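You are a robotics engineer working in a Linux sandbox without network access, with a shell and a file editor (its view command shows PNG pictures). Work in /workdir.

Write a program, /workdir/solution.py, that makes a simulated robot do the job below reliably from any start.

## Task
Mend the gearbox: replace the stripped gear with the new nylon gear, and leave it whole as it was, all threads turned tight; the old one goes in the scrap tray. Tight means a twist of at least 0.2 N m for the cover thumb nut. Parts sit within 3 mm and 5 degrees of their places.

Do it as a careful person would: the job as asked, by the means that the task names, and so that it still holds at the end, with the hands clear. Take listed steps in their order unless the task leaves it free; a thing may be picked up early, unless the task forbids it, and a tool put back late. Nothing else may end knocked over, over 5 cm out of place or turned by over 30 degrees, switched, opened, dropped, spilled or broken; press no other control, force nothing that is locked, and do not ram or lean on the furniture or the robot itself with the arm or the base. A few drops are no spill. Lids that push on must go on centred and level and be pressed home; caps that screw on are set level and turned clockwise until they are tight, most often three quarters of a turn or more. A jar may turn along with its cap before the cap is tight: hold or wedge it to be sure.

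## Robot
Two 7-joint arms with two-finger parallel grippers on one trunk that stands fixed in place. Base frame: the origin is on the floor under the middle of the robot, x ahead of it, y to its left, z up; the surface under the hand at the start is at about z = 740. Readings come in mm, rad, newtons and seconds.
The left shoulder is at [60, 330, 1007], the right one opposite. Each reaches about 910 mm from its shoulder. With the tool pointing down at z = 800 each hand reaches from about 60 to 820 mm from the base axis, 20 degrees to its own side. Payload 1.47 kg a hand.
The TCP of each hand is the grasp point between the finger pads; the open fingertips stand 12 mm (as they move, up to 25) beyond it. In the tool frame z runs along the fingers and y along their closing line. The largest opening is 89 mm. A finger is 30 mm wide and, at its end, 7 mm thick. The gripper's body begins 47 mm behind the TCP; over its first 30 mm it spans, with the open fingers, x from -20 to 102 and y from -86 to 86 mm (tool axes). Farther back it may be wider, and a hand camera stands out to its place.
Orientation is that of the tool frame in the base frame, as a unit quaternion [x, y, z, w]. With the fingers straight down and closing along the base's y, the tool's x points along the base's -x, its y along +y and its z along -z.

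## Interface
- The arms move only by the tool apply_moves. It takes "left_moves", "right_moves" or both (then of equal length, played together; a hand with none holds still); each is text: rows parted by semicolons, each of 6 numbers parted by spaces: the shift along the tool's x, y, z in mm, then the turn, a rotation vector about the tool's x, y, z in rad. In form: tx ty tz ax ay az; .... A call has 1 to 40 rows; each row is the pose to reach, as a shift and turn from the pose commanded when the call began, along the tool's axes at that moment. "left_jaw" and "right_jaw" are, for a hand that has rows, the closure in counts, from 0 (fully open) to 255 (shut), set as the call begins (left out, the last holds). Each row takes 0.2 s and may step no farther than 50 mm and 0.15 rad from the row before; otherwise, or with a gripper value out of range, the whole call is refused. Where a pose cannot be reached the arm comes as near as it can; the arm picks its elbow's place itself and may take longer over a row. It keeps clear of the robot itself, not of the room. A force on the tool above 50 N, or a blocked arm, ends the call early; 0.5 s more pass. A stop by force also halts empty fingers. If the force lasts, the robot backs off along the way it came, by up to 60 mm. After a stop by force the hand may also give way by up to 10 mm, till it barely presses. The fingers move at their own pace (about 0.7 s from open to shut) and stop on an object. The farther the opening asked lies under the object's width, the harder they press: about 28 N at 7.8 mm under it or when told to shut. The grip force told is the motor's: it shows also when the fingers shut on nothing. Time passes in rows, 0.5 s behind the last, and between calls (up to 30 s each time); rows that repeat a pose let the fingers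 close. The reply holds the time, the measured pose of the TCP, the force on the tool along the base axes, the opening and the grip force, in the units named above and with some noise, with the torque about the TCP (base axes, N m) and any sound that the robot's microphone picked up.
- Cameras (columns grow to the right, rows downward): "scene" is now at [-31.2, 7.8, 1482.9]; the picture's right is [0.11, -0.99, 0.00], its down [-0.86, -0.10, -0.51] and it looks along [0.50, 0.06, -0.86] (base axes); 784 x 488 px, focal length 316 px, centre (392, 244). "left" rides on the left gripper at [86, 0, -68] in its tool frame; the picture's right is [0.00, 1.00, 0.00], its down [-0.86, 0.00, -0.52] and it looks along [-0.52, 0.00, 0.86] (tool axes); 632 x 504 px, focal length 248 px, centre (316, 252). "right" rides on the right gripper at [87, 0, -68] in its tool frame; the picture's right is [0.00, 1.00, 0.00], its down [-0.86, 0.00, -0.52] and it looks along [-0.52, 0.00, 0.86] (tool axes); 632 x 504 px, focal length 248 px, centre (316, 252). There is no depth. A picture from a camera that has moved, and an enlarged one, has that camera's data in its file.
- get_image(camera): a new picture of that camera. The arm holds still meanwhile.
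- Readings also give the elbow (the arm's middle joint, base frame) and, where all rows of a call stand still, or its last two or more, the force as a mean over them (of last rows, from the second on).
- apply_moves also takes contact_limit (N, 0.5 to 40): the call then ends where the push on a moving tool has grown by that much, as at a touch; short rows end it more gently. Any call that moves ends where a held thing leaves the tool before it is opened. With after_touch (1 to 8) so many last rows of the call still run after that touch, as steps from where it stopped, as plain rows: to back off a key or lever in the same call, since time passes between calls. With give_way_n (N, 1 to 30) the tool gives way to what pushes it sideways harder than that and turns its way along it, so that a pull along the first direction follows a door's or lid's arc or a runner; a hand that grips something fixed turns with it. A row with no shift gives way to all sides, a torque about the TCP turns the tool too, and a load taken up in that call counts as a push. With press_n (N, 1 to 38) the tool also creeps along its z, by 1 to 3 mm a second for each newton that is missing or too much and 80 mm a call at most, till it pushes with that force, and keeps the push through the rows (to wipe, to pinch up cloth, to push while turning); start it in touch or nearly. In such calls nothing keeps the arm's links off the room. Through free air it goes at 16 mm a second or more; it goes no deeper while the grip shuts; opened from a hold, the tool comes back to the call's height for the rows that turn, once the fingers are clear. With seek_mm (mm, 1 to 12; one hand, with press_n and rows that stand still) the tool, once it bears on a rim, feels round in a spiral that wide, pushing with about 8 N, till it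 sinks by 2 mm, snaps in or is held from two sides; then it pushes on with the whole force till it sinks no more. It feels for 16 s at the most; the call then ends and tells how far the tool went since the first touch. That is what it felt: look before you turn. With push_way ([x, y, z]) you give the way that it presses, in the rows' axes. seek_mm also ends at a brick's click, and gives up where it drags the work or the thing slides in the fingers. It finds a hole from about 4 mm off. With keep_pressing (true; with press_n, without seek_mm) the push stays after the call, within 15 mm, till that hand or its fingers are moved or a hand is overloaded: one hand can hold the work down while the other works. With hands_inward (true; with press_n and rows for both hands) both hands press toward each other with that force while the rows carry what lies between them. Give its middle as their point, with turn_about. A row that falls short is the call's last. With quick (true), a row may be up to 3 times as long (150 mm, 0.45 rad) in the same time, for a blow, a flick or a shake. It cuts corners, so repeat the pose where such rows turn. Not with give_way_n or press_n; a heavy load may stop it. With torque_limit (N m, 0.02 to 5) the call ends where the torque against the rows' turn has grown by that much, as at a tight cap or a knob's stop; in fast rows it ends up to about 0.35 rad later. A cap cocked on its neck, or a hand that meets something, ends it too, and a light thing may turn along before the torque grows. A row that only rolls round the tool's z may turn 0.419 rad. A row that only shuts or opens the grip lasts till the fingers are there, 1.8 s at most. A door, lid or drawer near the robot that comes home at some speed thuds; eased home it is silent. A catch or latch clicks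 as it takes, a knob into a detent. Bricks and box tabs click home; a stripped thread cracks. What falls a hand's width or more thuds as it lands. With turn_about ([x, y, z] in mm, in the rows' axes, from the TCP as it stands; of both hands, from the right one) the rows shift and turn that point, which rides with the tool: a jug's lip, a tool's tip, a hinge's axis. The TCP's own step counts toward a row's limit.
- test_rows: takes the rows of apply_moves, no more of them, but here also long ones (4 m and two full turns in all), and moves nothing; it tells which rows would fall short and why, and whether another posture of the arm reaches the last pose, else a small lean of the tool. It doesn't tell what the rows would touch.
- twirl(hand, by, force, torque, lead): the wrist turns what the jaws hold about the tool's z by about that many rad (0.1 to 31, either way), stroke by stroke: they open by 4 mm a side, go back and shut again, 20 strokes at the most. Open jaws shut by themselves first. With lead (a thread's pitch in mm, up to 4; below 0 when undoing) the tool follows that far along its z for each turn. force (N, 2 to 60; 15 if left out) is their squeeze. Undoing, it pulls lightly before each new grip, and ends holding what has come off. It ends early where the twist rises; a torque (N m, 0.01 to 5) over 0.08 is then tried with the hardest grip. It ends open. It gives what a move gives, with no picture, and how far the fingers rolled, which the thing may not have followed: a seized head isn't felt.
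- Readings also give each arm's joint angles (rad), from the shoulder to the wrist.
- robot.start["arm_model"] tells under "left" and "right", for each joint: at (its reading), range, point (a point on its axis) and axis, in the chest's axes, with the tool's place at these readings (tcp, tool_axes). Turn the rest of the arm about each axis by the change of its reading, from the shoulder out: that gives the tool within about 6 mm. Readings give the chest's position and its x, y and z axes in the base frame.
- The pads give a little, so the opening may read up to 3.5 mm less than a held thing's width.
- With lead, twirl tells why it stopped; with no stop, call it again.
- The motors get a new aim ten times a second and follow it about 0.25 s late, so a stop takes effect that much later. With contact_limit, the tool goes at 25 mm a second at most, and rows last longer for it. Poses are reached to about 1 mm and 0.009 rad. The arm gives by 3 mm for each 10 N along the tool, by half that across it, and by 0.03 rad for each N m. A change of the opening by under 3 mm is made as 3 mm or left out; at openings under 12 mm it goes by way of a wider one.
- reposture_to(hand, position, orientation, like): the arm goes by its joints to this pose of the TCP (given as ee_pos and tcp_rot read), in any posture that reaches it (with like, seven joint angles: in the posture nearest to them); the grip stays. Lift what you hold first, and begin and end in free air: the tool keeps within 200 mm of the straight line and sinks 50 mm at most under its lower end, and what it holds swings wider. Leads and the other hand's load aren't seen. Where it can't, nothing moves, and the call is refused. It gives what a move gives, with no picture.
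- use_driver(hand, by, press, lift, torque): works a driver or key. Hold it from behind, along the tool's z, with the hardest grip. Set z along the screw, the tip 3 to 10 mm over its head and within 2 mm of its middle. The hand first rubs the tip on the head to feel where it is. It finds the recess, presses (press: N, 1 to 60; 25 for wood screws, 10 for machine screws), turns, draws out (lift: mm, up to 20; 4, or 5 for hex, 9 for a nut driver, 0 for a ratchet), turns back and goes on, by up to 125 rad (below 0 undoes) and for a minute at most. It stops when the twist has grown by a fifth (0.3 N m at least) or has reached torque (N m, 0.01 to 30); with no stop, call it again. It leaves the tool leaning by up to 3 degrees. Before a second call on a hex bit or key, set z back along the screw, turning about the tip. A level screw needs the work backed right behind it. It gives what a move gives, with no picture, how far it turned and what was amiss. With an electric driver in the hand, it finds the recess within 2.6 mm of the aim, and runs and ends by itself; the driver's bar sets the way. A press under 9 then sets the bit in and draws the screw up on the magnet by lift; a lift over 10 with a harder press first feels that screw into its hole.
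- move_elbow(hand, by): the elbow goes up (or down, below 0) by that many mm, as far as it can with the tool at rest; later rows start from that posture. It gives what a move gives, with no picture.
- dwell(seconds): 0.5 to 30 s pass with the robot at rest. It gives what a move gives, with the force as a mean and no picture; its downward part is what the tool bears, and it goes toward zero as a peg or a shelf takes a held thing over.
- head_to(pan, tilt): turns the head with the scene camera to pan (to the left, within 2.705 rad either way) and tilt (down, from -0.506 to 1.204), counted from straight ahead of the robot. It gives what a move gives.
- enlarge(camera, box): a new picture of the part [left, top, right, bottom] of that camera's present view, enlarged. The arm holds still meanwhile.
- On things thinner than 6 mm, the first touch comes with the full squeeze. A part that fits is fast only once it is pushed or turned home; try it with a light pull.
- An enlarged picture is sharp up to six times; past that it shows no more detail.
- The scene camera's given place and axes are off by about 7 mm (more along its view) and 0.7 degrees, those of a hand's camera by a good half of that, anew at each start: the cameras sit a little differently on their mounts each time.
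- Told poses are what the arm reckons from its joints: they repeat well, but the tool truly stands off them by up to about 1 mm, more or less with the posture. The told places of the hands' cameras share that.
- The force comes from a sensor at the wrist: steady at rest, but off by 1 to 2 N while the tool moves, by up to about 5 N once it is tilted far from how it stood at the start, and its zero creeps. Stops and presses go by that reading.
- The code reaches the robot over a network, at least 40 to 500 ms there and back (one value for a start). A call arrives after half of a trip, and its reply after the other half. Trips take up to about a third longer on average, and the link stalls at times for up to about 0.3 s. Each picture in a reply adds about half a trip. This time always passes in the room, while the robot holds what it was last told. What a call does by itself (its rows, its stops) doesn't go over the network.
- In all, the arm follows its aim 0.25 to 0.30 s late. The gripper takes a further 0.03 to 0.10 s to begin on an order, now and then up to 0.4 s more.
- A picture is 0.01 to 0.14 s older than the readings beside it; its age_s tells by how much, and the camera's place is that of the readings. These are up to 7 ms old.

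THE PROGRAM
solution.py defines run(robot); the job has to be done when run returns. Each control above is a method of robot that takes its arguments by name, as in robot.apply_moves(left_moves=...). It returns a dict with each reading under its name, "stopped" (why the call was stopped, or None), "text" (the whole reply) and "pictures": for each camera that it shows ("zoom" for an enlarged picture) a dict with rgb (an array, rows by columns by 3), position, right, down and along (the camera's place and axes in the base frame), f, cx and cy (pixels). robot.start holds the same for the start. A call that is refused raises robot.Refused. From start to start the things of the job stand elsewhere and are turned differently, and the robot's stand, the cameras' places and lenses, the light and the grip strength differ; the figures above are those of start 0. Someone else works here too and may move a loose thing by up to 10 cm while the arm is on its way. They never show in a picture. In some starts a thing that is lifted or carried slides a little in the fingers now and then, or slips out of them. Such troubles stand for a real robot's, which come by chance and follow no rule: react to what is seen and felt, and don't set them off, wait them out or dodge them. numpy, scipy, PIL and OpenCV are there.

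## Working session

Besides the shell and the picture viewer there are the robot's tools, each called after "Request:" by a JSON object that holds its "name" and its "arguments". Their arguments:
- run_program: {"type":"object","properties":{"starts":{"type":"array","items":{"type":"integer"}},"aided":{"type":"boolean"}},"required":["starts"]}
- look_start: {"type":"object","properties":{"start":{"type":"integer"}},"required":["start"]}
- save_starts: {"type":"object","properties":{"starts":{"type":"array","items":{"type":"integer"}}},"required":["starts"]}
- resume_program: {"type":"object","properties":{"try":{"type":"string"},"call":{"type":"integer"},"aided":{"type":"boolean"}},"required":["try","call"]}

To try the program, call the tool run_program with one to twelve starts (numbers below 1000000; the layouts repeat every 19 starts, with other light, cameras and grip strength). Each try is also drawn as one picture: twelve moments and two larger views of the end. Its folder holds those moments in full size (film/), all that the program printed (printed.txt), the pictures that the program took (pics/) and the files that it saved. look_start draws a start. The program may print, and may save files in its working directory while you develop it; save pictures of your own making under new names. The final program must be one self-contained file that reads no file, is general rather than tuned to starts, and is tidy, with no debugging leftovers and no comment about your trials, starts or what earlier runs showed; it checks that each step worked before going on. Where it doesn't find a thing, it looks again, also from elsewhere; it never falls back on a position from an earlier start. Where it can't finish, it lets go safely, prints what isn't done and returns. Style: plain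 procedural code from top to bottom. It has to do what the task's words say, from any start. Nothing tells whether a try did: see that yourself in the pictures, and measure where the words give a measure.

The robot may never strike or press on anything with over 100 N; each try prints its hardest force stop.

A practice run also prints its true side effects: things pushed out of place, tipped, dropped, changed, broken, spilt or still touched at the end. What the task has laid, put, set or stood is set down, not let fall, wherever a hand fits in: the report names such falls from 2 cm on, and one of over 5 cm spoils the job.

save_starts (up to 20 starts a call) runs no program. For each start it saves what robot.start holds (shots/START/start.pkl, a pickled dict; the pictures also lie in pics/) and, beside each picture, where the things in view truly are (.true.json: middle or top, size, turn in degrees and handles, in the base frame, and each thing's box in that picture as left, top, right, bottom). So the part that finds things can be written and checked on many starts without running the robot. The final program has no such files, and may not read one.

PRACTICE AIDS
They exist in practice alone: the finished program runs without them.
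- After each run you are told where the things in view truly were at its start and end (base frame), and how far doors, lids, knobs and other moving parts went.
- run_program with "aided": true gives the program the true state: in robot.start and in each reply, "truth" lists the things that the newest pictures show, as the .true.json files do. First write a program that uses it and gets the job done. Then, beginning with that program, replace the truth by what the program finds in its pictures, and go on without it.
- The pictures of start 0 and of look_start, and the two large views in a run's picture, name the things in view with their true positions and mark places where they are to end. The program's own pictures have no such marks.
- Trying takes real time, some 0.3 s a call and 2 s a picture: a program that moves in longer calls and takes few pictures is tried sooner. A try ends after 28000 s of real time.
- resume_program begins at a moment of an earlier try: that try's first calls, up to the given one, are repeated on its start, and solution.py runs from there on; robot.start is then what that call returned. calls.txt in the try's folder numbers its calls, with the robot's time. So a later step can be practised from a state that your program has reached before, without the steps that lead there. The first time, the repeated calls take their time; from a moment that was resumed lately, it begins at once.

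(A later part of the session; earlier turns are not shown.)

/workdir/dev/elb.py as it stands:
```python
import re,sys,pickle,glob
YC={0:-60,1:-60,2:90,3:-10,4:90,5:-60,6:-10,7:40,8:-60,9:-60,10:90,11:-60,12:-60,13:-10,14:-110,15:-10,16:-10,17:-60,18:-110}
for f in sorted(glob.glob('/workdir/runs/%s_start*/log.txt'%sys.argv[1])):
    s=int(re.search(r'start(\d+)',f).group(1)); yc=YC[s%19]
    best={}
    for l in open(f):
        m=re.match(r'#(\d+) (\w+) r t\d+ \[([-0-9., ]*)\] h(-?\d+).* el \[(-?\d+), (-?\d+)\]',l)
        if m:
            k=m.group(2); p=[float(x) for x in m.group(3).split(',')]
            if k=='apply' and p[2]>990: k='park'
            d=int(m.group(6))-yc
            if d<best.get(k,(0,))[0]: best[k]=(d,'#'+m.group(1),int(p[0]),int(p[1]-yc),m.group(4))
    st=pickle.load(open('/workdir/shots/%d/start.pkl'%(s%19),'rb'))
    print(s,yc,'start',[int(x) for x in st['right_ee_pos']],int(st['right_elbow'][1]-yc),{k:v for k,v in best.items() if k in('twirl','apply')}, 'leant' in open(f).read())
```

```bash
cd /workdir; sed -n 1000,1443p dev/main.py
```

```text
def fit_to_go_on(name, grip):
    """Whether a grip holds a part as it must be held to go to its place."""
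    foot, axes = hold = hold_of(name, grip["pose"], grip["tool"])
    in_line = abs(foot[0]) < 4 and abs(np.sin(heading(DOWN @ axes))) < 0.15
    return not leans(hold) and (in_line or name == "stripped gear")


def finger_places(name, pose, axes):
    """Where a tool with these axes can close on a part, clear of it and of the ground: (cost, position, width)."""
    ground = placed(pose, part_points(name))[:, 2].min()
    for kind, (height, width, face) in enumerate(PARTS[name]["grips"]):
        if kind and name == "cover" and abs(axes[:, 1] @ pose[1][:, 0]) < 0.97:
            continue
        tip = TIP - max(width - 40, 0) / 4
        for offset, depth in itertools.product((0, -8, 8, -12, 12), (DEPTH, DEPTH / 2)):
            position = placed(pose, (0, 0, height)) - axes @ (offset, 0, tip - depth)
            fingers = placed((position, axes), hand_points(width)[0] - UP * (TIP - tip))
            if fingers[:, 2].min() > ground + 1 and ((fingers - pose[0]) @ pose[1][:, 2]).min() > face + 1:
                yield 4 * kind + abs(offset) / 2 + DEPTH - depth, position, width


def grip_choices(hand, name, pose):
    """Grips on a loose part: first those that right it most, with room for the hand and the wrist at ease."""
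    axis = pose[1][:, 2]
    easy = easy_heading(hand, pose[0])
    if np.hypot(*axis[:2]) > 0.1:
        yaws = np.arctan2(axis[1], axis[0]) + np.array([0, np.pi])
    elif name == "cover":
        yaws = heading(pose[1]) + np.arange(8) * np.pi / 4
    else:
        yaws = easy + np.arange(32) * np.pi / 16
    choices = []
    for yaw in yaws:
        slant = np.arctan2(axis @ yawed(yaw)[:, 0], axis[2])
        swing = wrapped(SIDE[hand] * (yaw - easy) + 0.3 - np.pi) + np.pi - 0.3
        askew = name == "cover" and abs(np.sin(yaw - heading(pose[1]))) > 0.1
        awkward = 3 * askew + abs(swing) * (3.0 if swing > 5.2 else 0.5)
        for lean in {np.clip(slant, min(LEANS), max(LEANS)), *(LEANS if tilt(pose[1]) > 0.1 else ())}:
            upright = wrapped(lean - slant)
            short = max(min(LEANS) - upright, upright - max(LEANS), 0.3) * (name != "stripped gear")
            effort = 25 * short + 3 * abs(lean) + 2 * (lean != slant) + awkward
            axes = tool_axes(yaw, lean)
            for cost, position, width in finger_places(name, pose, axes):
                room = room_around(placed((position, axes), np.vstack(hand_points(width + GAP))), name)
                grip = {"hand": hand, "pose": pose, "tool": (position, axes), "width": width}
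                choices.append((effort + cost + max(5 - room, 0) + 3 * max(-room, 0), grip))
    return [grip for _, grip in sorted(choices, key=lambda choice: choice[0])]


def loose_grip(hand, name):
    """The best grip on a loose part that is in reach and unlike those already tried in vain."""
    for grip in grip_choices(hand, name, job["lies"][name]):
        position, axes = grip["tool"]
        if all(np.linalg.norm(turn_vector(axes.T @ other)) > 0.18 for other in job["tried"]):
            job["tried"].append(axes)
            look_from(hand, position, heading(axes), z=clear_height(hand), jaw=jaw_for(grip["width"] + GAP))
            if tilt(DOWN @ axes) < 0.1 or in_reach(hand, position, axes):
                return grip
    job["tried"].clear()
    raise Setback("the fingers cannot get at the %s" % name)


def seated_grip(hand, name, z):
    """The grip on a part that is on its shaft or studs with its underside at this height."""
    foot, axes = seat_of(name)
    return {"hand": hand, "pose": (at_height(foot, z), axes), "width": PARTS[name]["grips"][0][1],
            "tool": tool_for(standard_hold(name), at_height(foot, z), heading(axes))}


def plan_grip(name, *errands):
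    """Look where a part is and choose a grip on it, with a hand that also reaches the errands' places."""
    if name in job["lies"] or name == "new gear":
        hand = find_part(name, *errands)
        if not on_seat(name):
            return loose_grip(hand, name)
    hand = hand_for(seat_of(name)[0], *errands)
    locate_case(hand)
    return seated_grip(hand, name, job["lies"].get(name, seat_of(name))[0][2])


# ---------------------------------------------------------------- taking and setting down

def grasp(name, grip):
    """Feel the way down to a grip and close the fingers."""
    hand, (position, axes) = grip["hand"], grip["tool"]
    back = max((CLEAR_Z + TIP - position[2]) / -axes[2, 2], 15)
    travel(hand, position - back * axes[:, 2], axes, jaw_for(grip["width"] + GAP))
    if move(hand, position, axes, 4.0, feel=5) and np.linalg.norm(tool_pose(hand)[0] - position) > 2.5:
        raise Setback("the fingers met something beside the %s" % name)
    set_jaw(hand, SHUT)
    if abs(opening(hand) - grip["width"]) > 3.5:
        raise Setback("the fingers did not close on the %s" % name)
    job["hold"] = hold_of(name, grip["pose"], (tool_pose(hand)[0], axes))


def held_pose(hand):
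    tool = tool_pose(hand)
    return placed(tool, job["hold"][0]), tool[1] @ job["hold"][1]


def withdraw(hand):
    """Draw the open fingers back along their length, and up."""
    position, axes = job["aim"][hand]
    if tilt(DOWN @ axes) > 0.2:
        move(hand, position - 60 * axes[:, 2], axes, 8.0)
    rise(hand)


def release(hand):
    name, job["held"] = job["held"], None
    set_jaw(hand, jaw_for(opening(hand) + GAP))
    if name:
        job["lies"][name] = held_pose(hand)
    withdraw(hand)


def comes_free(hand):
    """Lift what the fingers hold gently; let go of it if it is fast."""
    position, axes = job["aim"][hand]
    top = min(position[2] + 32, clear_height(hand))
    if top > position[2] + 1 and move(hand, at_height(position, top), axes, 3.0, feel=7):
        release(hand)
        return False
    rise(hand, step=12.0)
    return True


def twirl(hand, by, **options):
    reply = job["robot"].twirl(hand=hand, by=by, lead=np.sign(by) * PITCH, force=25, **options)
    return take_reading(hand, reply)


def unscrew(hand, name):
    for _ in range(5):
        reply = twirl(hand, -31)
        if reply[hand + "_grasp_force"] > 5 and abs(opening(hand) - NUT["grips"][0][1]) < 3:
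            return
    raise Setback("the %s does not come off" % name)


def pick_up(name, grip):
    hand = grip["hand"]
    grasp(name, grip)
    if name in NUTS and on_seat(name):
        unscrew(hand, name)
    job["lies"][name] = held_pose(hand)
    job["held"], job["held width"] = name, opening(hand)
    if not comes_free(hand):
        raise Setback("the %s is caught" % name)
    job["tried"].clear()


def see_hold(hand):
    """Measure how the held part sits between the fingers, where it may have slid or swung."""
    name = job["held"]
    shape = PARTS[name]
    foot, part_axes = held_pose(hand)
    view = close_view(hand, foot + UP * shape["height"] / 2, shape["radius"] + 14)
    position, axes = tool_pose(hand)
    roll = 0.1 * (name == "cover")
    trials = [(0, 0, 0, (2, 2, 1, 0, 0, roll))]
    trials += [(x, z, swing, (3, 2, 2, 0, 0.05, roll))
               for swing in (0, -0.12, 0.12) for z in (0, 4) for x in (0, -4, 4)]
    best = (None, 0.4)
    for x, z, swing, spread in trials:
        start = (foot + axes @ (x, 0, z), turn(axes[:, 1] * swing) @ part_axes)
        pose, share = fit(shape, [view], start, spread, axes)
        if share > best[1]:
            best = (pose, share)
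        if best[1] > 0.65:
            break
    if not best[0]:
        raise Setback("the %s does not sit well in the fingers" % name)
    job["hold"] = ((best[0][0] - position) @ axes, axes.T @ best[0][1])


def foot_height(hand):
    return held_pose(hand)[0][2]


def set_down(hand, foot, yaw):
    """Lower the held part till it bears, then let go."""
    travel(hand, *tool_for(job["hold"], at_height(foot, min(foot[2] + LOOSE_Z - BOARD_Z, CLEAR_Z)), yaw))
    for feel in (3, 3, 10):             # the firm push levels a part that has swung in the fingers
        move(hand, *tool_for(job["hold"], at_height(foot, TABLE_Z - 4), yaw), 2.5, feel=feel)
        if foot_height(hand) < foot[2] + 4:
            break
    release(hand)


def free_spots(hand, name, hold):
    """Places on the board with room for a part and the hand, as (cost, foot, heading), the handiest first."""
    start = job["lies"].get(name, seat_of(name))[0]
    ground = np.vstack([outline(footprint(name), 0, spacing=15.0)[:, :3], ground_under(name, 0, 16)])
    gripper = np.vstack(hand_points(PARTS[name]["grips"][-1 if leans(hold) else 0][1] + GAP))
    swings = np.arange(7 if leans(hold) else 3 if name == "cover" else 1) * np.pi / 4
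    spots = []
    for x, y, swing in itertools.product(range(-90, 61, 15), range(-270, 271, 15), swings):
        foot = placed(job["board"], (x, y, 0))
        yaw = easy_heading(hand, foot) + SIDE[hand] * swing
        points = placed((foot, yawed(yaw)), ground)
        reach = stretch(hand, foot)
        if reach < REACH - 20 and outside(BOARD_OUTLINE, job["board"], points).max() < -12:
            room = room_around(np.vstack([points, placed(tool_for(hold, foot, yaw), gripper)]), name)
            if room > 4:
                spots.append((apart(foot, start) - 5 * min(room, 28) + 3 * max(reach - 610, 0) + 30 * swing, foot, yaw))
    return sorted(spots, key=lambda spot: spot[0])


def is_bare(view, points):
    """Whether these points all show the board's own colour."""
    colours = sample(cv2.GaussianBlur(view["rgb"], (0, 0), 2) + 5, project(view, points)[None])[0]
    brightness = colours.mean(1)
    hue = colours / brightness[:, None]
    odd = (np.abs(hue - np.median(hue, axis=0)).max(1) > 0.1) | (brightness < 0.5 * np.median(brightness))
    return odd.mean() < 0.02


def bare_spot(hand, name, hold):
    """Look for a place on the board where a part can be set down: its foot and heading there, or None."""
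    radius = PARTS[name]["radius"]
    seen = []
    for _, foot, yaw in free_spots(hand, name, hold):
        if len(seen) < 12 and all(apart(foot, place) + 60 * abs(yaw - angle) > 45 for place, angle in seen):
            seen.append((foot, yaw))
            position, axes = tool_for(hold, foot, yaw)
            look_from(hand, foot, heading(axes), beyond=20 + min(radius, 35), z=clear_height(hand))
            if leans(hold) and not in_reach(hand, position, axes):
                continue
            if is_bare(close_view(hand, foot, radius + 25), placed((foot, yawed(yaw)), ground_under(name, 8, 2))):
                return foot, yaw
    return None


def move_aside(name, grip):
    """Take a part by this grip and set it down on a bare place of the board, as upright as can be."""
    spot = bare_spot(grip["hand"], name, hold_of(name, grip["pose"], grip["tool"]))
    if not spot:
        raise Setback("there is no room on the board for the %s" % name)
    pick_up(name, grip)
    set_down(grip["hand"], *spot)


def take(name, *errands):
    """Pick a part up, first laying it down for a fresh grip as often as it takes to hold it straight."""
    for _ in range(6):
        grip = plan_grip(name, *errands)
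        if fit_to_go_on(name, grip) and stretch(grip["hand"], *errands) < REACH + 40:
            pick_up(name, grip)
            return grip["hand"]
        move_aside(name, grip)
    raise Setback("the %s cannot be gripped straight" % name)


def recover():
    """After a setback: lay down what is held, and get the open hand clear."""
    hand, name = job["hand"], job["held"]
    if name:
        if comes_free(hand):
            foot, axes = job["lies"][name]
            set_down(hand, *(bare_spot(hand, name, job["hold"]) or (foot, heading(axes))))
    elif job["aim"][hand][0][2] < clear_height(hand) - 2:
        if job["reading"][hand + "_grasp_force"] > 5:
            set_jaw(hand, jaw_for(opening(hand) + GAP))
        withdraw(hand)


def persist(step, *arguments):
    """Do a step, again and again after setbacks."""
    for attempt in range(TRIES):
        try:
            if attempt:
                recover()
            return step(*arguments)
        except (Setback, job["robot"].Refused) as trouble:
            print("Trying again:", trouble)
    raise Stuck("it went wrong %d times" % TRIES)


# ---------------------------------------------------------------- the steps of the job

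def take_off(name):
    """Take a nut or the cover off the gearbox and lay it on the board."""
    if name in job["lies"]:
        find_part(name)
        if placed(job["lies"][name], part_points(name))[:, 2].max() < BOARD_Z + PARTS[name]["height"] + 4:
            return
    spots = [spot for hand in SIDE for spot in free_spots(hand, name, standard_hold(name))]
    move_aside(name, plan_grip(name, *[foot for _, foot, _ in sorted(spots, key=lambda spot: spot[0])[:1]]))


def scrap_old_gear():
    name = "stripped gear"
    hand = take(name, job["tray"][0])
    for z in (LOOK_Z + 15, 980):
        look_from(hand, job["tray"][0], easy_heading(hand, job["tray"][0]), beyond=25, z=z)
        tray = tray_in(wide_view(hand))
        if tray:
            break
    else:
        recover()
        find_tray()
        raise Setback("the scrap tray has been moved")
    job["tray"] = tray
    set_down(hand, tray[0] + UP * 4, easy_heading(hand, tray[0]))
    look_from(hand, tray[0], easy_heading(hand, tray[0]), beyond=25, z=LOOK_Z + 15)
    view = wide_view(hand)
    found = part_blobs(view, PARTS[name], tray[0] + UP * 16)
    tray = tray_in(view)
    if not (found and tray and outside(TRAY_OUTLINE, tray, found[0]["place"])[0] < -15):
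        raise Setback("the stripped gear is not in the tray")


def fetch(name):
    """Measure the case and pick a part up with one and the same hand, so that its errors cancel."""
    hand = hand_for(job["lies"].get(name, job["case"])[0], seat_of(name)[0])
    locate_case(hand)
    if take(name, seat_of(name)[0]) != hand:
        locate_case(job["hand"])
    return job["hand"]


def put_on(hand, name, above_seat=0.0):
    """Lower the held part over its shaft or studs till it bears that far above its seat."""
    foot, axes = seat_of(name)
    foot = foot + UP * above_seat
    yaw = heading(axes) if name == "cover" else easy_heading(hand, foot)
    travel(hand, *tool_for(job["hold"], at_height(foot, CLEAR_Z), yaw))
    see_hold(hand)
    move(hand, *tool_for(job["hold"], at_height(foot, STUD_Z + 4), yaw), 4.0)
    if not move(hand, *tool_for(job["hold"], foot - UP * 4, yaw), 1.5, feel=4):
        raise Setback("the %s met nothing at its seat" % name)
    seeks = 2
    for _ in range(8):
        before = foot_height(hand)
        press(hand, 7)
        if foot_height(hand) < foot[2] + 3.5:       # so far on that feeling round would drag the case
            break
        if foot_height(hand) > before - 2 and seeks:
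            press(hand, 8, seek_mm=4)
            seeks -= 1
    if abs(foot_height(hand) - foot[2]) > 3.5:
        raise Setback("the %s does not go home" % name)


def check_seated(hand, name, above_seat=0.0):
    """Look whether a part sits level in its place on the case."""
    view = locate_case(hand)
    foot, axes = seat_of(name)
    foot = foot + UP * above_seat
    pose, share = fit(PARTS[name], [view], (foot, axes), (0.5, 0.5, 3, 0, 0, 0.03 * (name == "cover")))
    if share < 0.5 or np.linalg.norm(pose[0] - foot) > 3:
        raise Setback("the %s is not in its place" % name)


def fit_part(name):
    """Put the new gear or the cover in its place."""
    hand = fetch(name)
    put_on(hand, name)
    release(hand)
    check_seated(hand, name)
    del job["lies"][name]


def twist_reached(reply):
    """The twist at which a twirl stopped, in N m; 0 if it did not stop at one."""
    why = reply["stopped"] or ""
    told = re.search(r"([0-9.]+) N m", why)
    return TIGHTEN if "rose to the torque" in why else float(told.group(1)) if told else 0.0


def tighten(hand):
    """Turn a nut down till the twist shows that it is tight, and give it a last few strokes."""
    for _ in range(3):
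        for _ in range(4):
            reply = twirl(hand, 31, torque=TIGHTEN)
            if reply["stopped"]:
                break
        if twist_reached(reply) >= TIGHT_ENOUGH:
            twirl(hand, 4, torque=TIGHTEN)
            return True
        if "nothing" in (reply["stopped"] or ""):
            break
        if not reply["stopped"]:
            twirl(hand, -3)             # the twirl feels only a rising twist, so give it a fresh run-up
    return False


def screw_on(name):
    hand = fetch(name)
    put_on(hand, name, THREAD_RISE)
    release(hand)
    check_seated(hand, name, THREAD_RISE)
    grasp(name, seated_grip(hand, name, seat_of(name)[0][2] + THREAD_RISE - 2))
    press(hand, 5)
    if not tighten(hand):
        raise Setback("the %s does not get tight" % name)
    check_seated(hand, name)
    del job["lies"][name]


def begin(robot):
    start = robot.start
    job.clear()
    job.update(robot=robot, aim={}, doubt={}, lens={}, lies={}, tried=[], held=None, hand="right",
               mount={camera: np.zeros(6) for camera in ("scene", *SIDE)},
               gains={camera: np.ones(3) for camera in ("scene", *SIDE)})
    for hand in SIDE:
        take_reading(hand, start)
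        position, axes = tool_pose(hand)
        picture = start["pictures"][hand]
        job["lens"][hand] = dict(picture, position=(picture["position"] - position) @ axes,
                                 **{key: picture[key] @ axes for key in ("right", "down", "along")})


def survey():
    find_gearbox()
    view = find_tray()
    for pose in candidates("new gear", view)[:1]:
        job["lies"]["new gear"] = pose


def run(robot):
    begin(robot)
    steps = [("find the gearbox", survey),
             *[("take the %s off" % name, take_off, name) for name in (*NUTS, "cover")],
             ("put the stripped gear in the scrap tray", scrap_old_gear),
             ("put the new gear in", fit_part, "new gear"),
             ("put the cover on", fit_part, "cover"),
             *[("screw the %s tight" % name, screw_on, name) for name in NUTS]]
    try:
        while steps:
            persist(*steps[0][1:])
            steps.pop(0)
        print("The gearbox is mended.")
    except Stuck as trouble:
        print("Stopped, as %s. Not done: %s." % (trouble, "; ".join(step[0] for step in steps)))
    try:
        recover()
        for hand in SIDE:
            park(hand)
    except (Setback, Stuck, robot.Refused) as trouble:
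        print("The hands could not be cleared:", trouble)
```

```bash
cd /workdir; cat dev/wrap.py; for r in 106 107 108 109 110 111 112 113 114 115 116 117; do echo == $r; grep -n -i "twirl" runs/027_start$r/printed.txt | cut -c1-260 | tail -6; done
```

```text
# ---- development wrapper
import builtins, pickle, time as _time
_run = run
def _log(*a):
    with open("log.txt", "a") as f: builtins.print(*a, file=f)
def print(*a):
    _log("PRINT", *a); builtins.print(*a)
def _f(x):
    if isinstance(x, tuple) and len(x) == 2 and getattr(x[1], "shape", None) == (3, 3):
        return "(%s yaw %.1f tilt %.1f)" % (np.round(x[0], 1), np.degrees(heading(x[1])), np.degrees(tilt(x[1])))
    if isinstance(x, tuple): return "(" + ", ".join(_f(y) for y in x) + ")"
    if isinstance(x, dict): return "{}"
    if isinstance(x, list): return "[%d]" % len(x)
    if isinstance(x, (float, np.floating)): return "%.2f" % x
    if isinstance(x, np.ndarray): return str(np.round(x, 1)) if x.size < 8 else "arr"
    return str(x)
def _trace(name, pre=False):
    fn = globals()[name]
    def g(*a, **k):
        if pre: _log("==", name, *[x for x in a if isinstance(x, str)])
        r = fn(*a, **k)
        if not pre: _log("   ", name, *[x for x in a if isinstance(x, str)], "->", _f(r))
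        if name == "see_hold": _log("    HOLD", np.round(job["hold"][0], 2), np.round(np.degrees(turn_vector(job["hold"][1] @ DOWN)), 1))
        if name == "loose_grip": _log("    GRIP", np.round(r["tool"][0], 1), "yaw %.0f lean %.2f" % (np.degrees(heading(r["tool"][1])), np.arcsin(r["tool"][1][2, 0])), r["width"])
        if name == "calibrate": _log("    MOUNT", np.round(job["mount"][a[0]], 4).tolist(), _f(job["case"]))
        return r
    globals()[name] = g
for _n in ("loose_grip", "best_pose", "search_cover", "bare_spot", "measure", "tray_in", "see_hold", "calibrate"): _trace(_n)
for _n in ("take_off", "scrap_old_gear", "fit_part", "screw_on", "recover", "find_part", "locate_case", "put_on", "check_seated", "move_aside", "grasp"): _trace(_n, True)
class _Robot:
    def __init__(self, r):
        self._r = r; self.start = r.start; self.Refused = r.Refused; self.n = 0; self.last = {}
    def __getattr__(self, name):
        def call(**k):
            state = {a: b for a, b in job.items() if a not in ("robot", "lens", "reading")}
            r = getattr(self._r, name)(**k); self.n += 1
            hand = k.get("hand") or (job["hand"] if name == "dwell" else None) or ("left" if "left_moves" in k else "right")
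            if name == "test_rows": _log("#%d" % self.n, "test", r["text"][:150])
            elif "left_ee_pos" in r:
                extra = [l for l in r["text"].split("\n") if not l.startswith(("left", "right", "chest", "head", "time", "stopped"))]
                _log("#%d" % self.n, name[:5], hand[0], "t%.0f" % r["time"], r[hand + "_ee_pos"], "h%.0f" % np.degrees(heading(Rotation.from_quat(r[hand + "_tcp_rot"]).as_matrix())),
                     "F", r[hand + "_ft_force"], "w", r[hand + "_width"], "g", r[hand + "_grasp_force"], "el", [int(x) for x in r[hand + "_elbow"][:2]],
                     {a: b for a, b in k.items() if "moves" not in a and a != "hand"} or "", (r["stopped"] or "").split(";")[0][-90:], extra or "")
            else:
                _log("#%d" % self.n, name, k.get("camera"))
                pic = dict(list(r["pictures"].values())[0])
                pic["jpg"] = cv2.imencode(".png", pic.pop("rgb"))[1]
                pickle.dump({"pic": pic, "state": state, "reading": {a: b for a, b in job["reading"].items() if a != "pictures"}, "camera": k.get("camera"), "truth": r.get("truth")}, open("p%04d.pkl" % self.n, "wb"))
                for t in r.get("truth") or []:
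                    key = (t["name"], tuple(t.get("centre", ())), t["yaw"], t.get("tilt"))
                    if key not in self.last and "centre" in t and any(w in t["name"] for w in ("gear ", " gear", "nut", "tray")):
                        self.last[key] = 1; _log("      TRUE", t["name"], t["centre"], "yaw", t["yaw"], "tilt", t["tilt"], t["foot_top_z"])
            return r
        return call
def run(robot):
    _run(_Robot(robot))
== 106
== 107
== 108
== 109
== 110
== 111
== 112
== 113
== 114
== 115
== 116
== 117
```

```bash
cd /workdir; ls runs/027_start106; python3 dev/elb.py 027; cat dev/lg.py
```

```text
calls.txt
film
film.png
log.txt
p0013.pkl
p0017.pkl
p0022.pkl
p0025.pkl
p0029.pkl
p0033.pkl
p0034.pkl
p0041.pkl
p0045.pkl
p0048.pkl
p0051.pkl
p0054.pkl
p0055.pkl
p0057.pkl
p0062.pkl
p0065.pkl
p0068.pkl
p0071.pkl
p0088.pkl
p0091.pkl
p0111.pkl
p0114.pkl
p0129.pkl
p0136.pkl
p0143.pkl
p0146.pkl
p0149.pkl
p0152.pkl
p0162.pkl
p0171.pkl
p0177.pkl
p0180.pkl
p0184.pkl
p0194.pkl
p0203.pkl
p0206.pkl
p0209.pkl
p0213.pkl
p0222.pkl
p0231.pkl
p0247.pkl
p0254.pkl
p0257.pkl
p0260.pkl
p0269.pkl
p0278.pkl
p0290.pkl
pics
printed.txt
solution.py
106 -60 start [513, -337, 1002] -446 {'apply': (-302, '#219', 337, -87, '-0'), 'twirl': (-238, '#236', 415, -56, '60')} False
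107 -60 start [409, -216, 1064] -411 {'apply': (-281, '#110', 413, -183, '-3')} False
108 -10 start [418, -197, 1058] -444 {'apply': (-489, '#76', 413, -241, '-13'), 'twirl': (-342, '#67', 464, -58, '50')} False
109 -110 start [482, -389, 1038] -165 {'apply': (-259, '#140', 505, -159, '-10'), 'twirl': (-235, '#83', 463, 56, '51')} False
110 -10 start [436, -153, 1012] -393 {'apply': (-329, '#152', 505, -165, '0'), 'twirl': (-315, '#64', 514, -58, '40')} False
111 -10 start [444, -126, 1030] -327 {'apply': (-335, '#67', 520, -178, '0'), 'twirl': (-312, '#63', 514, -58, '41')} False
112 -60 start [445, -294, 1014] -399 {'apply': (-310, '#180', 365, -139, '-0')} False
113 -110 start [430, -289, 1013] -362 {'apply': (-283, '#102', 528, -137, '-7'), 'twirl': (-233, '#83', 463, 57, '51')} False
114 -60 start [427, -177, 1049] -376 {'apply': (-298, '#213', 332, -97, '-0'), 'twirl': (-237, '#231', 414, -58, '60')} False
115 -60 start [412, -209, 1027] -409 {'apply': (-270, '#149', 465, -191, '-7')} False
116 90 start [455, -81, 1003] -396 {'apply': (-423, '#136', 448, -266, '-33'), 'twirl': (-384, '#74', 465, -59, '51')} False
117 -10 start [415, -203, 1044] -452 {'apply': (-381, '#164', 348, -212, '-0'), 'twirl': (-269, '#277', 463, -57, '-138')} False
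import sys,re
run=sys.argv[1]; a=int(sys.argv[2]); b=int(sys.argv[3]); full=len(sys.argv)>4
n=0
for l in open('/workdir/runs/%s/log.txt'%run):
    l=l.rstrip()
    m=re.match(r'#(\d+)',l)
    if m: n=int(m.group(1))
    if a<=n<=b:
        if not full and re.match(r"#\d+ apply .*el \[[-0-9, ]*\] *(\{'[a-z]*_jaw': \d{1,2}\})? *$",l): continue
        if not full and 'match_outline' in l: continue
        l=l.replace("the force on the tool changed by as much as was asked","TOUCH").replace("np.float64","").replace("'","").replace("stopped in ","").replace(" hand)",")").replace("fingers rolled","roll").replace("contact_limit","cl").replace(", force: 25","")
        l=re.sub(r' el \[[-0-9, ]*\]','',l) if not full else l
        print(re.sub(r' +',' ',l)[:230])
```

```bash
cd /workdir; for r in 106 107 108 109 110 111 112 113 114 115 116 117; do echo == $r; grep "twirl" runs/027_start$r/log.txt | grep -v "'by': -31" | sed -e "s/np.float64//g" -e "s/el \[[^]]*\]//" -e "s/'lead': (1.0), 'force': 25, //" | cut -c1-260 ; done
```

```text
== 106
#236 twirl r t762 [415.5, -116.1, 829.0] h60 F [-0.1, 0.0, 0.2] w 38.0 g 0.0  {'by': 31, 'torque': 0.3}  ['fingers rolled: 20.944', 'strokes: 7']
#237 twirl r t824 [414.6, -117.0, 826.8] h59 F [0.0, 0.1, 0.0] w 38.3 g 0.0  {'by': 31, 'torque': 0.3}  ['fingers rolled: 15.708', 'strokes: 6']
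#238 twirl r t863 [414.8, -117.2, 825.6] h122 F [0.1, 0.2, 0.1] w 38.0 g 0.1  {'by': 31, 'torque': 0.3} it turns too hard, or the strokes slip, at about 0.27 N m ['fingers rolled: 4.974', 'strokes: 4']
#239 twirl r t884 [414.6, -116.4, 825.5] h75 F [0.0, -0.1, 0.0] w 38.0 g 0.1  {'by': 4, 'torque': 0.3}  ['fingers rolled: 3.997', 'strokes: 2']
#283 twirl l t1010 [414.3, -0.9, 828.2] h-61 F [0.6, -0.2, 0.9] w 38.0 g 0.1  {'by': 31, 'torque': 0.3}  ['fingers rolled: 16.755', 'strokes: 6']
#284 twirl l t1072 [414.6, -2.0, 826.6] h-61 F [0.4, 0.2, 0.1] w 38.0 g 0.1  {'by': 31, 'torque': 0.3}  ['fingers rolled: 15.708', 'strokes: 6']
#285 twirl l t1120 [414.2, -1.7, 825.3] h98 F [0.0, 0.0, 0.0] w 38.3 g 0.0  {'by': 31, 'torque': 0.3} the twist at the wrist rose to the torque asked for ['fingers rolled: 6.318', 'strokes: 5']
#286 twirl l t1146 [413.5, -1.4, 825.2] h45 F [0.5, 0.0, -0.1] w 58.4 g 0.1  {'by': 4, 'torque': 0.3}  ['fingers rolled: 3.997', 'strokes: 3']
== 107
#298 twirl l t888 [399.8, -117.0, 828.3] h-67 F [0.7, -0.9, -0.8] w 38.1 g 0.0  {'by': 31, 'torque': 0.3}  ['fingers rolled: 16.755', 'strokes: 6']
#299 twirl l t949 [400.2, -116.6, 826.1] h-57 F [0.4, -1.0, -0.7] w 38.1 g 0.0  {'by': 31, 'torque': 0.3}  ['fingers rolled: 15.533', 'strokes: 6']
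#300 twirl l t996 [399.8, -116.9, 826.4] h109 F [0.6, -0.6, -1.1] w 38.1 g 0.0  {'by': 31, 'torque': 0.3} the twist at the wrist rose to the torque asked for ['fingers rolled: 6.336', 'strokes: 5']
#301 twirl l t1041 [399.8, -116.5, 826.1] h127 F [0.5, -0.9, -0.6] w 38.4 g 0.0  {'by': 4, 'torque': 0.3} the twist at the wrist rose to the torque asked for ['fingers rolled: 3.543', 'strokes: 6']
#338 twirl l t1155 [412.8, -1.4, 828.6] h-57 F [0.5, -0.9, -0.3] w 38.1 g 0.0  {'by': 31, 'torque': 0.3}  ['fingers rolled: 16.581', 'strokes: 6']
#339 twirl l t1216 [412.3, -1.1, 826.8] h-57 F [0.6, -0.9, 0.1] w 38.1 g 0.0  {'by': 31, 'torque': 0.3}  ['fingers rolled: 15.708', 'strokes: 6']
#340 twirl l t1262 [412.5, -1.2, 826.3] h111 F [1.0, -1.2, -0.4] w 38.1 g 0.0  {'by': 31, 'torque': 0.3} the twist at the wrist rose to the torque asked for ['fingers rolled: 6.51', 'strokes: 5']
#341 twirl l t1297 [412.6, -1.4, 826.1] h109 F [0.4, -1.2, -0.2] w 38.1 g 0.0  {'by': 4, 'torque': 0.3} the twist at the wrist rose to the torque asked for ['fingers rolled: 3.002', 'strokes: 5']
== 108
#264 twirl r t816 [464.3, -68.2, 828.6] h50 F [-0.4, -0.2, -0.1] w 38.0 g 0.1  {'by': 31, 'torque': 0.3}  ['fingers rolled: 21.118', 'strokes: 7']
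#265 twirl r t878 [464.2, -68.1, 826.9] h9 F [-0.5, 0.1, -0.2] w 38.4 g 0.1  {'by': 31, 'torque': 0.3}  ['fingers rolled: 16.406', 'strokes: 6']
#266 twirl r t902 [463.7, -68.4, 826.4] h-166 F [-0.9, -0.5, -0.4] w 38.0 g 0.1  {'by': 31, 'torque': 0.3} the twist at the wrist rose to the torque asked for ['fingers rolled: 0.82', 'strokes: 2']
#267 twirl r t924 [463.4, -67.7, 825.4] h147 F [-0.7, -0.1, -0.1] w 38.0 g 0.0  {'by': 4, 'torque': 0.3}  ['fingers rolled: 3.997', 'strokes: 3']
#308 twirl l t1048 [463.5, 47.2, 830.6] h-51 F [-0.4, 0.4, -0.1] w 38.4 g 0.0  {'by': 31, 'torque': 0.3}  ['fingers rolled: 16.581', 'strokes: 6']
#309 twirl l t1110 [464.1, 47.2, 829.8] h-51 F [0.0, 0.4, 0.0] w 38.4 g 0.0  {'by': 31, 'torque': 0.3}  ['fingers rolled: 15.708', 'strokes: 6']
#310 twirl l t1182 [464.4, 49.2, 831.3] h151 F [0.2, 0.5, 0.0] w 38.0 g 0.1  {'by': 31, 'torque': 0.3} it turns too hard, or the strokes slip, at about 0.29 N m ['fingers rolled: 8.36', 'strokes: 8']
#311 twirl l t1212 [464.3, 49.4, 832.0] h116 F [0.0, 0.3, -0.6] w 38.0 g 0.1  {'by': 4, 'torque': 0.3} it turns too hard, or the strokes slip, at about 0.26 N m ['fingers rolled: 3.491', 'strokes: 4']
== 109
#240 twirl r t782 [465.0, -169.4, 828.9] h51 F [-0.2, 0.6, 0.0] w 38.4 g 0.2  {'by': 31, 'torque': 0.3}  ['fingers rolled: 21.118', 'strokes: 7']
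#241 twirl r t844 [465.5, -168.9, 826.4] h50 F [-0.1, 0.4, 0.0] w 38.4 g 0.0  {'by': 31, 'torque': 0.3}  ['fingers rolled: 15.708', 'strokes: 6']
#242 twirl r t881 [465.1, -169.2, 825.1] h-179 F [-0.4, 0.5, 0.2] w 38.4 g 0.0  {'by': 31, 'torque': 0.3} the twist at the wrist rose to the torque asked for ['fingers rolled: 3.648', 'strokes: 4']
#243 twirl r t919 [463.8, -170.0, 824.8] h-122 F [-0.2, 0.5, 0.2] w 38.1 g 0.1  {'by': 4, 'torque': 0.3} the twist at the wrist rose to the torque asked for ['fingers rolled: 2.985', 'strokes: 5']
#280 twirl r t1033 [463.0, -54.1, 828.6] h50 F [0.1, 0.4, 0.2] w 38.1 g 0.1  {'by': 31, 'torque': 0.3}  ['fingers rolled: 21.118', 'strokes: 7']
#281 twirl r t1094 [463.9, -53.6, 827.0] h60 F [-0.2, 0.4, 0.0] w 38.4 g 0.1  {'by': 31, 'torque': 0.3}  ['fingers rolled: 15.533', 'strokes: 6']
#282 twirl r t1131 [463.6, -53.2, 827.0] h-134 F [-0.2, 0.4, 0.1] w 38.4 g 0.0  {'by': 31, 'torque': 0.3} the twist at the wrist rose to the torque asked for ['fingers rolled: 3.194', 'strokes: 4']
#283 twirl r t1170 [463.8, -53.0, 825.0] h-166 F [-0.3, 0.4, -0.2] w 38.8 g 0.1  {'by': 4, 'torque': 0.3} the twist at the wrist rose to the torque asked for ['fingers rolled: 3.368', 'strokes: 5']
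== 110
#254 twirl r t801 [515.3, -67.0, 828.6] h50 F [0.2, -0.1, -0.7] w 38.0 g 0.1  {'by': 31, 'torque': 0.3}  ['fingers rolled: 21.118', 'strokes: 7']
#255 twirl r t862 [514.8, -67.5, 825.9] h49 F [-0.1, 0.1, -0.6] w 38.0 g 0.0  {'by': 31, 'torque': 0.3}  ['fingers rolled: 15.708', 'strokes: 6']
#256 twirl r t911 [514.9, -67.5, 825.8] h-145 F [0.0, 0.3, -0.5] w 38.5 g 0.0  {'by': 31, 'torque': 0.3} the twist at the wrist rose to the torque asked for ['fingers rolled: 6.336', 'strokes: 5']
#257 twirl r t932 [514.8, -67.7, 825.8] h167 F [0.3, 0.3, -0.5] w 38.5 g 0.0  {'by': 4, 'torque': 0.3}  ['fingers rolled: 3.997', 'strokes: 3']
#299 twirl l t1056 [514.1, 46.7, 828.4] h-10 F [0.1, -0.4, -0.3] w 38.0 g 0.1  {'by': 31, 'torque': 0.3}  ['fingers rolled: 15.882', 'strokes: 6']
#300 twirl l t1117 [514.0, 48.3, 825.7] h-41 F [0.0, -0.5, -0.1] w 38.0 g 0.0  {'by': 31, 'torque': 0.3}  ['fingers rolled: 16.232', 'strokes: 6']
#301 twirl l t1165 [514.2, 48.1, 825.7] h118 F [0.2, -0.4, 0.1] w 38.0 g 0.1  {'by': 31, 'torque': 0.3} it turns too hard, or the strokes slip, at about 0.25 N m ['fingers rolled: 6.336', 'strokes: 5']
#302 twirl l t1186 [514.3, 48.9, 825.6] h70 F [0.0, -0.5, -0.3] w 38.0 g 0.1  {'by': 4, 'torque': 0.3}  ['fingers rolled: 3.997', 'strokes: 3']
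== 111
#229 twirl r t744 [514.2, -66.8, 828.8] h50 F [0.1, 0.2, 0.2] w 38.0 g 0.0  {'by': 31, 'torque': 0.3}  ['fingers rolled: 21.118', 'strokes: 7']
#230 twirl r t806 [514.2, -67.6, 825.8] h49 F [0.3, 0.5, 0.1] w 38.0 g 0.1  {'by': 31, 'torque': 0.3}  ['fingers rolled: 15.708', 'strokes: 6']
#231 twirl r t889 [513.6, -67.1, 825.4] h-123 F [-0.1, 0.5, 0.4] w 38.0 g 0.0  {'by': 31, 'torque': 0.3} the twist at the wrist rose to the torque asked for ['fingers rolled: 10.367', 'strokes: 9']
#232 twirl r t918 [512.8, -67.6, 825.2] h-143 F [0.1, 0.7, 0.4] w 38.3 g 0.1  {'by': 4, 'torque': 0.3} the twist at the wrist rose to the torque asked for ['fingers rolled: 3.316', 'strokes: 4']
#274 twirl l t1038 [515.4, 48.0, 830.1] h-11 F [1.0, 0.3, -1.1] w 38.0 g 0.0  {'by': 31, 'torque': 0.3}  ['fingers rolled: 15.882', 'strokes: 6']
#275 twirl l t1100 [515.6, 48.8, 827.5] h-41 F [1.4, 0.2, -1.4] w 38.3 g 0.2  {'by': 31, 'torque': 0.3}  ['fingers rolled: 16.232', 'strokes: 6']
#276 twirl l t1136 [515.6, 48.8, 826.1] h-12 F [1.2, 0.2, -1.3] w 38.0 g 0.1  {'by': 31, 'torque': 0.3} it turns too hard, or the strokes slip, at about 0.27 N m ['fingers rolled: 5.585', 'strokes: 4']
#277 twirl l t1174 [515.9, 48.3, 825.7] h119 F [1.1, 0.6, -1.3] w 38.0 g 0.1  {'by': 4, 'torque': 0.3}  ['fingers rolled: 3.997', 'strokes: 4']
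== 112
#226 twirl l t812 [415.4, -117.9, 828.9] h-60 F [0.2, -0.4, 1.0] w 38.0 g 0.0  {'by': 31, 'torque': 0.3}  ['fingers rolled: 16.755', 'strokes: 6']
#227 twirl l t874 [415.1, -117.1, 827.3] h-60 F [0.1, -0.3, 0.3] w 38.4 g 0.1  {'by': 31, 'torque': 0.3}  ['fingers rolled: 15.708', 'strokes: 6']
#228 twirl l t941 [414.4, -117.0, 825.0] h-60 F [-0.1, -0.1, 0.5] w 38.0 g 0.1  {'by': 31, 'torque': 0.3}  ['fingers rolled: 12.566', 'strokes: 7']
#229 twirl l t982 [414.7, -117.1, 824.9] h1 F [-0.1, 0.2, 0.8] w 38.4 g 0.0  {'by': 31, 'torque': 0.3} the twist at the wrist rose to the torque asked for ['fingers rolled: 4.52', 'strokes: 4']
#230 twirl l t1004 [416.2, -117.4, 824.9] h-47 F [0.0, 0.3, 0.9] w 38.4 g 0.0  {'by': 4, 'torque': 0.3}  ['fingers rolled: 3.997', 'strokes: 2']
#265 twirl l t1124 [415.7, -1.3, 829.4] h-61 F [-0.1, 0.3, 0.7] w 38.0 g 0.1  {'by': 31, 'torque': 0.3}  ['fingers rolled: 16.755', 'strokes: 6']
#266 twirl l t1186 [414.6, -0.8, 827.4] h-61 F [-0.4, 0.2, 0.4] w 38.4 g 0.1  {'by': 31, 'torque': 0.3}  ['fingers rolled: 15.708', 'strokes: 6']
#267 twirl l t1250 [414.1, -0.7, 824.9] h35 F [-0.1, 0.1, 0.2] w 38.0 g 0.1  {'by': 31, 'torque': 0.3}  ['fingers rolled: 10.891', 'strokes: 6']
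#268 twirl l t1292 [414.0, -0.6, 824.9] h55 F [-0.4, 0.0, 0.2] w 38.0 g 0.0  {'by': 31, 'torque': 0.3} it turns too hard, or the strokes slip, at about 0.26 N m ['fingers rolled: 5.376', 'strokes: 5']
#269 twirl l t1314 [413.1, -0.3, 825.1] h7 F [-0.4, 0.1, 0.4] w 38.4 g 0.1  {'by': 4, 'torque': 0.3}  ['fingers rolled: 3.997', 'strokes: 3']
== 113
#213 twirl r t739 [464.7, -168.4, 828.8] h51 F [0.3, 0.2, 0.2] w 38.0 g 0.0  {'by': 31, 'torque': 0.3}  ['fingers rolled: 21.118', 'strokes: 7']
#214 twirl r t799 [465.0, -169.2, 827.5] h50 F [0.3, 0.3, 0.0] w 38.4 g 0.1  {'by': 31, 'torque': 0.3}  ['fingers rolled: 15.708', 'strokes: 6']
#215 twirl r t875 [464.8, -168.4, 825.6] h172 F [0.3, 0.0, -0.2] w 38.4 g 0.0  {'by': 31, 'torque': 0.3}  ['fingers rolled: 10.437', 'strokes: 8']
#216 twirl r t938 [464.4, -168.2, 825.7] h52 F [0.4, 0.1, -0.3] w 38.0 g 0.0  {'by': 31, 'torque': 0.3}  ['fingers rolled: 14.661', 'strokes: 6']
#217 twirl r t957 [464.9, -168.0, 825.7] h-136 F [0.0, 0.0, -0.1] w 38.4 g 0.1  {'by': -3, 'lead': (-1.0), 'force': 25}  ['fingers rolled: -3.002', 'strokes: 3']
#218 twirl r t1018 [464.0, -168.8, 825.5] h45 F [-0.1, 0.3, -0.3] w 38.4 g 0.1  {'by': 31, 'torque': 0.3}  ['fingers rolled: 15.708', 'strokes: 6']
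#219 twirl r t1096 [463.4, -168.2, 825.4] h179 F [0.1, 0.1, -0.3] w 38.0 g 0.0  {'by': 31, 'torque': 0.3} the twist at the wrist rose to the torque asked for ['fingers rolled: 9.564', 'strokes: 7']
#220 twirl r t1117 [463.9, -169.0, 825.5] h131 F [0.1, 0.0, -0.5] w 38.0 g 0.0  {'by': 4, 'torque': 0.3}  ['fingers rolled: 3.997', 'strokes: 3']
#258 twirl r t1236 [464.7, -52.2, 828.1] h49 F [-0.1, 0.0, -0.3] w 38.0 g 0.1  {'by': 31, 'torque': 0.3}  ['fingers rolled: 21.118', 'strokes: 7']
#259 twirl r t1298 [464.0, -52.5, 826.4] h59 F [-0.4, 0.1, -0.2] w 38.0 g 0.0  {'by': 31, 'torque': 0.3}  ['fingers rolled: 15.533', 'strokes: 6']
#260 twirl r t1373 [463.9, -52.0, 825.7] h-149 F [-0.2, 0.1, -0.2] w 38.0 g 0.0  {'by': 31, 'torque': 0.3} it turns too hard, or the strokes slip, at about 0.27 N m ['fingers rolled: 9.704', 'strokes: 7']
#261 twirl r t1394 [463.4, -51.6, 825.8] h164 F [-0.4, 0.0, -0.2] w 38.0 g 0.0  {'by': 4, 'torque': 0.3}  ['fingers rolled: 3.997', 'strokes: 3']
== 114
#230 twirl r t735 [414.5, -117.4, 827.9] h60 F [-0.1, 0.1, -0.3] w 38.1 g 0.1  {'by': 31, 'torque': 0.3}  ['fingers rolled: 20.944', 'strokes: 7']
#231 twirl r t796 [414.0, -118.1, 825.9] h60 F [-0.1, 0.1, -0.1] w 38.4 g 0.2  {'by': 31, 'torque': 0.3}  ['fingers rolled: 15.708', 'strokes: 6']
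#232 twirl r t872 [413.9, -117.1, 824.8] h89 F [-0.3, -0.1, -0.3] w 38.4 g 0.2  {'by': 31, 'torque': 0.3} it turns too hard, or the strokes slip, at about 0.27 N m ['fingers rolled: 11.868', 'strokes: 8']
#233 twirl r t901 [413.9, -116.8, 824.6] h-139 F [0.0, 0.2, -0.3] w 38.4 g 0.1  {'by': 4, 'torque': 0.3}  ['fingers rolled: 3.997', 'strokes: 3']
#275 twirl l t1020 [415.1, -1.2, 829.3] h-21 F [0.0, 0.3, 0.2] w 38.1 g 0.1  {'by': 31, 'torque': 0.3}  ['fingers rolled: 16.057', 'strokes: 6']
#276 twirl l t1081 [415.5, -1.2, 827.0] h-61 F [0.0, 0.1, 0.1] w 38.1 g 0.0  {'by': 31, 'torque': 0.3}  ['fingers rolled: 16.406', 'strokes: 6']
#277 twirl l t1156 [414.3, -0.7, 825.7] h58 F [0.1, 0.2, 0.2] w 38.4 g 0.0  {'by': 31, 'torque': 0.3} it turns too hard, or the strokes slip, at about 0.22 N m ['fingers rolled: 13.073', 'strokes: 7']
#278 twirl l t1177 [415.8, -0.6, 826.1] h10 F [0.0, 0.2, 0.3] w 38.4 g 0.0  {'by': 4, 'torque': 0.3}  ['fingers rolled: 3.997', 'strokes: 3']
== 115
#223 twirl l t767 [465.4, -117.0, 829.1] h-49 F [0.2, 0.2, -0.3] w 38.5 g 0.0  {'by': 31, 'torque': 0.3}  ['fingers rolled: 16.581', 'strokes: 6']
#224 twirl l t829 [465.7, -117.4, 826.2] h-50 F [0.1, 0.2, 0.0] w 38.5 g 0.1  {'by': 31, 'torque': 0.3}  ['fingers rolled: 15.708', 'strokes: 6']
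#225 twirl l t896 [465.7, -117.2, 825.2] h-49 F [0.3, 0.3, -0.1] w 38.5 g 0.0  {'by': 31, 'torque': 0.3}  ['fingers rolled: 15.708', 'strokes: 6']
#226 twirl l t970 [466.1, -116.2, 825.4] h46 F [0.3, 0.5, 0.2] w 38.5 g 0.1  {'by': 31, 'torque': 0.3} it turns too hard, or the strokes slip, at about 0.22 N m ['fingers rolled: 10.193', 'strokes: 8']
#227 twirl l t991 [463.1, -117.3, 825.9] h-2 F [0.3, 0.4, 0.1] w 38.5 g 0.0  {'by': 4, 'torque': 0.3}  ['fingers rolled: 3.997', 'strokes: 3']
#265 twirl l t1117 [466.2, -1.1, 829.5] h-50 F [0.6, 0.3, 0.1] w 38.5 g 0.1  {'by': 31, 'torque': 0.3}  ['fingers rolled: 16.581', 'strokes: 6']
#266 twirl l t1178 [466.0, -0.5, 827.6] h-51 F [0.3, 0.4, 0.0] w 38.5 g 0.1  {'by': 31, 'torque': 0.3}  ['fingers rolled: 15.708', 'strokes: 6']
#267 twirl l t1227 [466.1, -0.2, 825.2] h58 F [0.4, 0.5, -0.3] w 38.5 g 0.0  {'by': 31, 'torque': 0.3} it turns too hard, or the strokes slip, at about 0.22 N m ['fingers rolled: 6.824', 'strokes: 5']
#268 twirl l t1247 [465.3, -0.3, 825.5] h10 F [0.4, 0.4, -0.3] w 38.5 g 0.0  {'by': 4, 'torque': 0.3}  ['fingers rolled: 3.997', 'strokes: 3']
== 116
#264 twirl r t785 [465.2, 31.5, 828.6] h50 F [0.6, -0.1, 0.1] w 38.0 g 0.0  {'by': 31, 'torque': 0.3}  ['fingers rolled: 21.118', 'strokes: 7']
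#265 twirl r t848 [464.3, 31.4, 826.2] h29 F [0.5, -0.2, 0.3] w 38.0 g 0.0  {'by': 31, 'torque': 0.3}  ['fingers rolled: 16.057', 'strokes: 6']
#266 twirl r t902 [464.3, 32.3, 825.3] h-90 F [0.4, -0.2, 0.0] w 38.3 g 0.0  {'by': 31, 'torque': 0.3} it turns too hard, or the strokes slip, at about 0.25 N m ['fingers rolled: 4.206', 'strokes: 5']
#267 twirl r t921 [465.5, 32.8, 825.2] h42 F [0.5, -0.3, 0.2] w 38.3 g 0.1  {'by': 4, 'torque': 0.3}  ['fingers rolled: 3.997', 'strokes: 3']
#313 twirl l t1048 [464.5, 148.6, 827.8] h-1 F [0.2, 0.0, 0.0] w 38.0 g 0.0  {'by': 31, 'torque': 0.3}  ['fingers rolled: 15.708', 'strokes: 6']
#314 twirl l t1110 [465.2, 148.5, 824.9] h-1 F [0.4, 0.2, 0.4] w 38.0 g 0.1  {'by': 31, 'torque': 0.3}  ['fingers rolled: 15.708', 'strokes: 6']
#315 twirl l t1157 [464.1, 149.1, 825.0] h139 F [0.3, -0.2, 0.2] w 38.3 g 0.1  {'by': 31, 'torque': 0.3} the twist at the wrist rose to the torque asked for ['fingers rolled: 6.772', 'strokes: 5']
#316 twirl l t1198 [464.6, 148.5, 824.8] h98 F [0.2, 0.2, 0.2] w 38.0 g 0.2  {'by': 4, 'torque': 0.3} the twist at the wrist rose to the torque asked for ['fingers rolled: 3.491', 'strokes: 5']
== 117
#273 twirl r t826 [464.5, -67.6, 828.0] h50 F [0.5, 0.1, 0.2] w 38.0 g 0.1  {'by': 31, 'torque': 0.3}  ['fingers rolled: 21.118', 'strokes: 7']
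#274 twirl r t888 [464.1, -67.9, 826.2] h49 F [0.5, 0.2, -0.3] w 38.0 g 0.0  {'by': 31, 'torque': 0.3}  ['fingers rolled: 15.708', 'strokes: 6']
#275 twirl r t957 [463.8, -67.7, 825.4] h60 F [0.7, 0.3, -0.3] w 38.0 g 0.1  {'by': 31, 'torque': 0.3}  ['fingers rolled: 15.533', 'strokes: 6']
#276 twirl r t1026 [463.8, -68.0, 824.9] h51 F [0.5, 0.0, -0.1] w 38.5 g 0.1  {'by': 31, 'torque': 0.3}  ['fingers rolled: 15.882', 'strokes: 6']
#277 twirl r t1045 [463.7, -67.5, 825.4] h-138 F [0.6, 0.0, 0.0] w 38.5 g 0.2  {'by': -3, 'lead': (-1.0), 'force': 25}  ['fingers rolled: -3.002', 'strokes: 3']
#278 twirl r t1105 [463.3, -67.4, 825.3] h71 F [0.7, 0.1, -0.2] w 38.0 g 0.0  {'by': 31, 'torque': 0.3}  ['fingers rolled: 12.078', 'strokes: 6']
#279 twirl r t1158 [461.9, -67.3, 825.2] h173 F [0.9, -0.1, -0.3] w 38.5 g 0.1  {'by': 31, 'torque': 0.3} the twist at the wrist rose to the torque asked for ['fingers rolled: 6.946', 'strokes: 5']
#280 twirl r t1180 [462.6, -67.0, 826.1] h125 F [0.9, -0.2, -0.2] w 38.5 g 0.1  {'by': 4, 'torque': 0.3}  ['fingers rolled: 3.997', 'strokes: 3']
#323 twirl l t1308 [465.8, 47.6, 829.3] h-51 F [-0.5, 0.0, 0.5] w 38.0 g 0.1  {'by': 31, 'torque': 0.3}  ['fingers rolled: 16.581', 'strokes: 6']
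#324 twirl l t1370 [465.2, 48.6, 826.4] h-52 F [-1.1, -0.4, 0.9] w 38.0 g 0.0  {'by': 31, 'torque': 0.3}  ['fingers rolled: 15.708', 'strokes: 6']
#325 twirl l t1431 [465.5, 48.1, 826.2] h103 F [-1.3, -0.4, 1.1] w 38.5 g 0.1  {'by': 31, 'torque': 0.3} it turns too hard, or the strokes slip, at about 0.24 N m ['fingers rolled: 9.477', 'strokes: 6']
#326 twirl l t1453 [465.2, 48.3, 826.3] h55 F [-1.9, -0.2, 1.1] w 38.5 g 0.0  {'by': 4, 'torque': 0.3}  ['fingers rolled: 3.997', 'strokes: 3']
```

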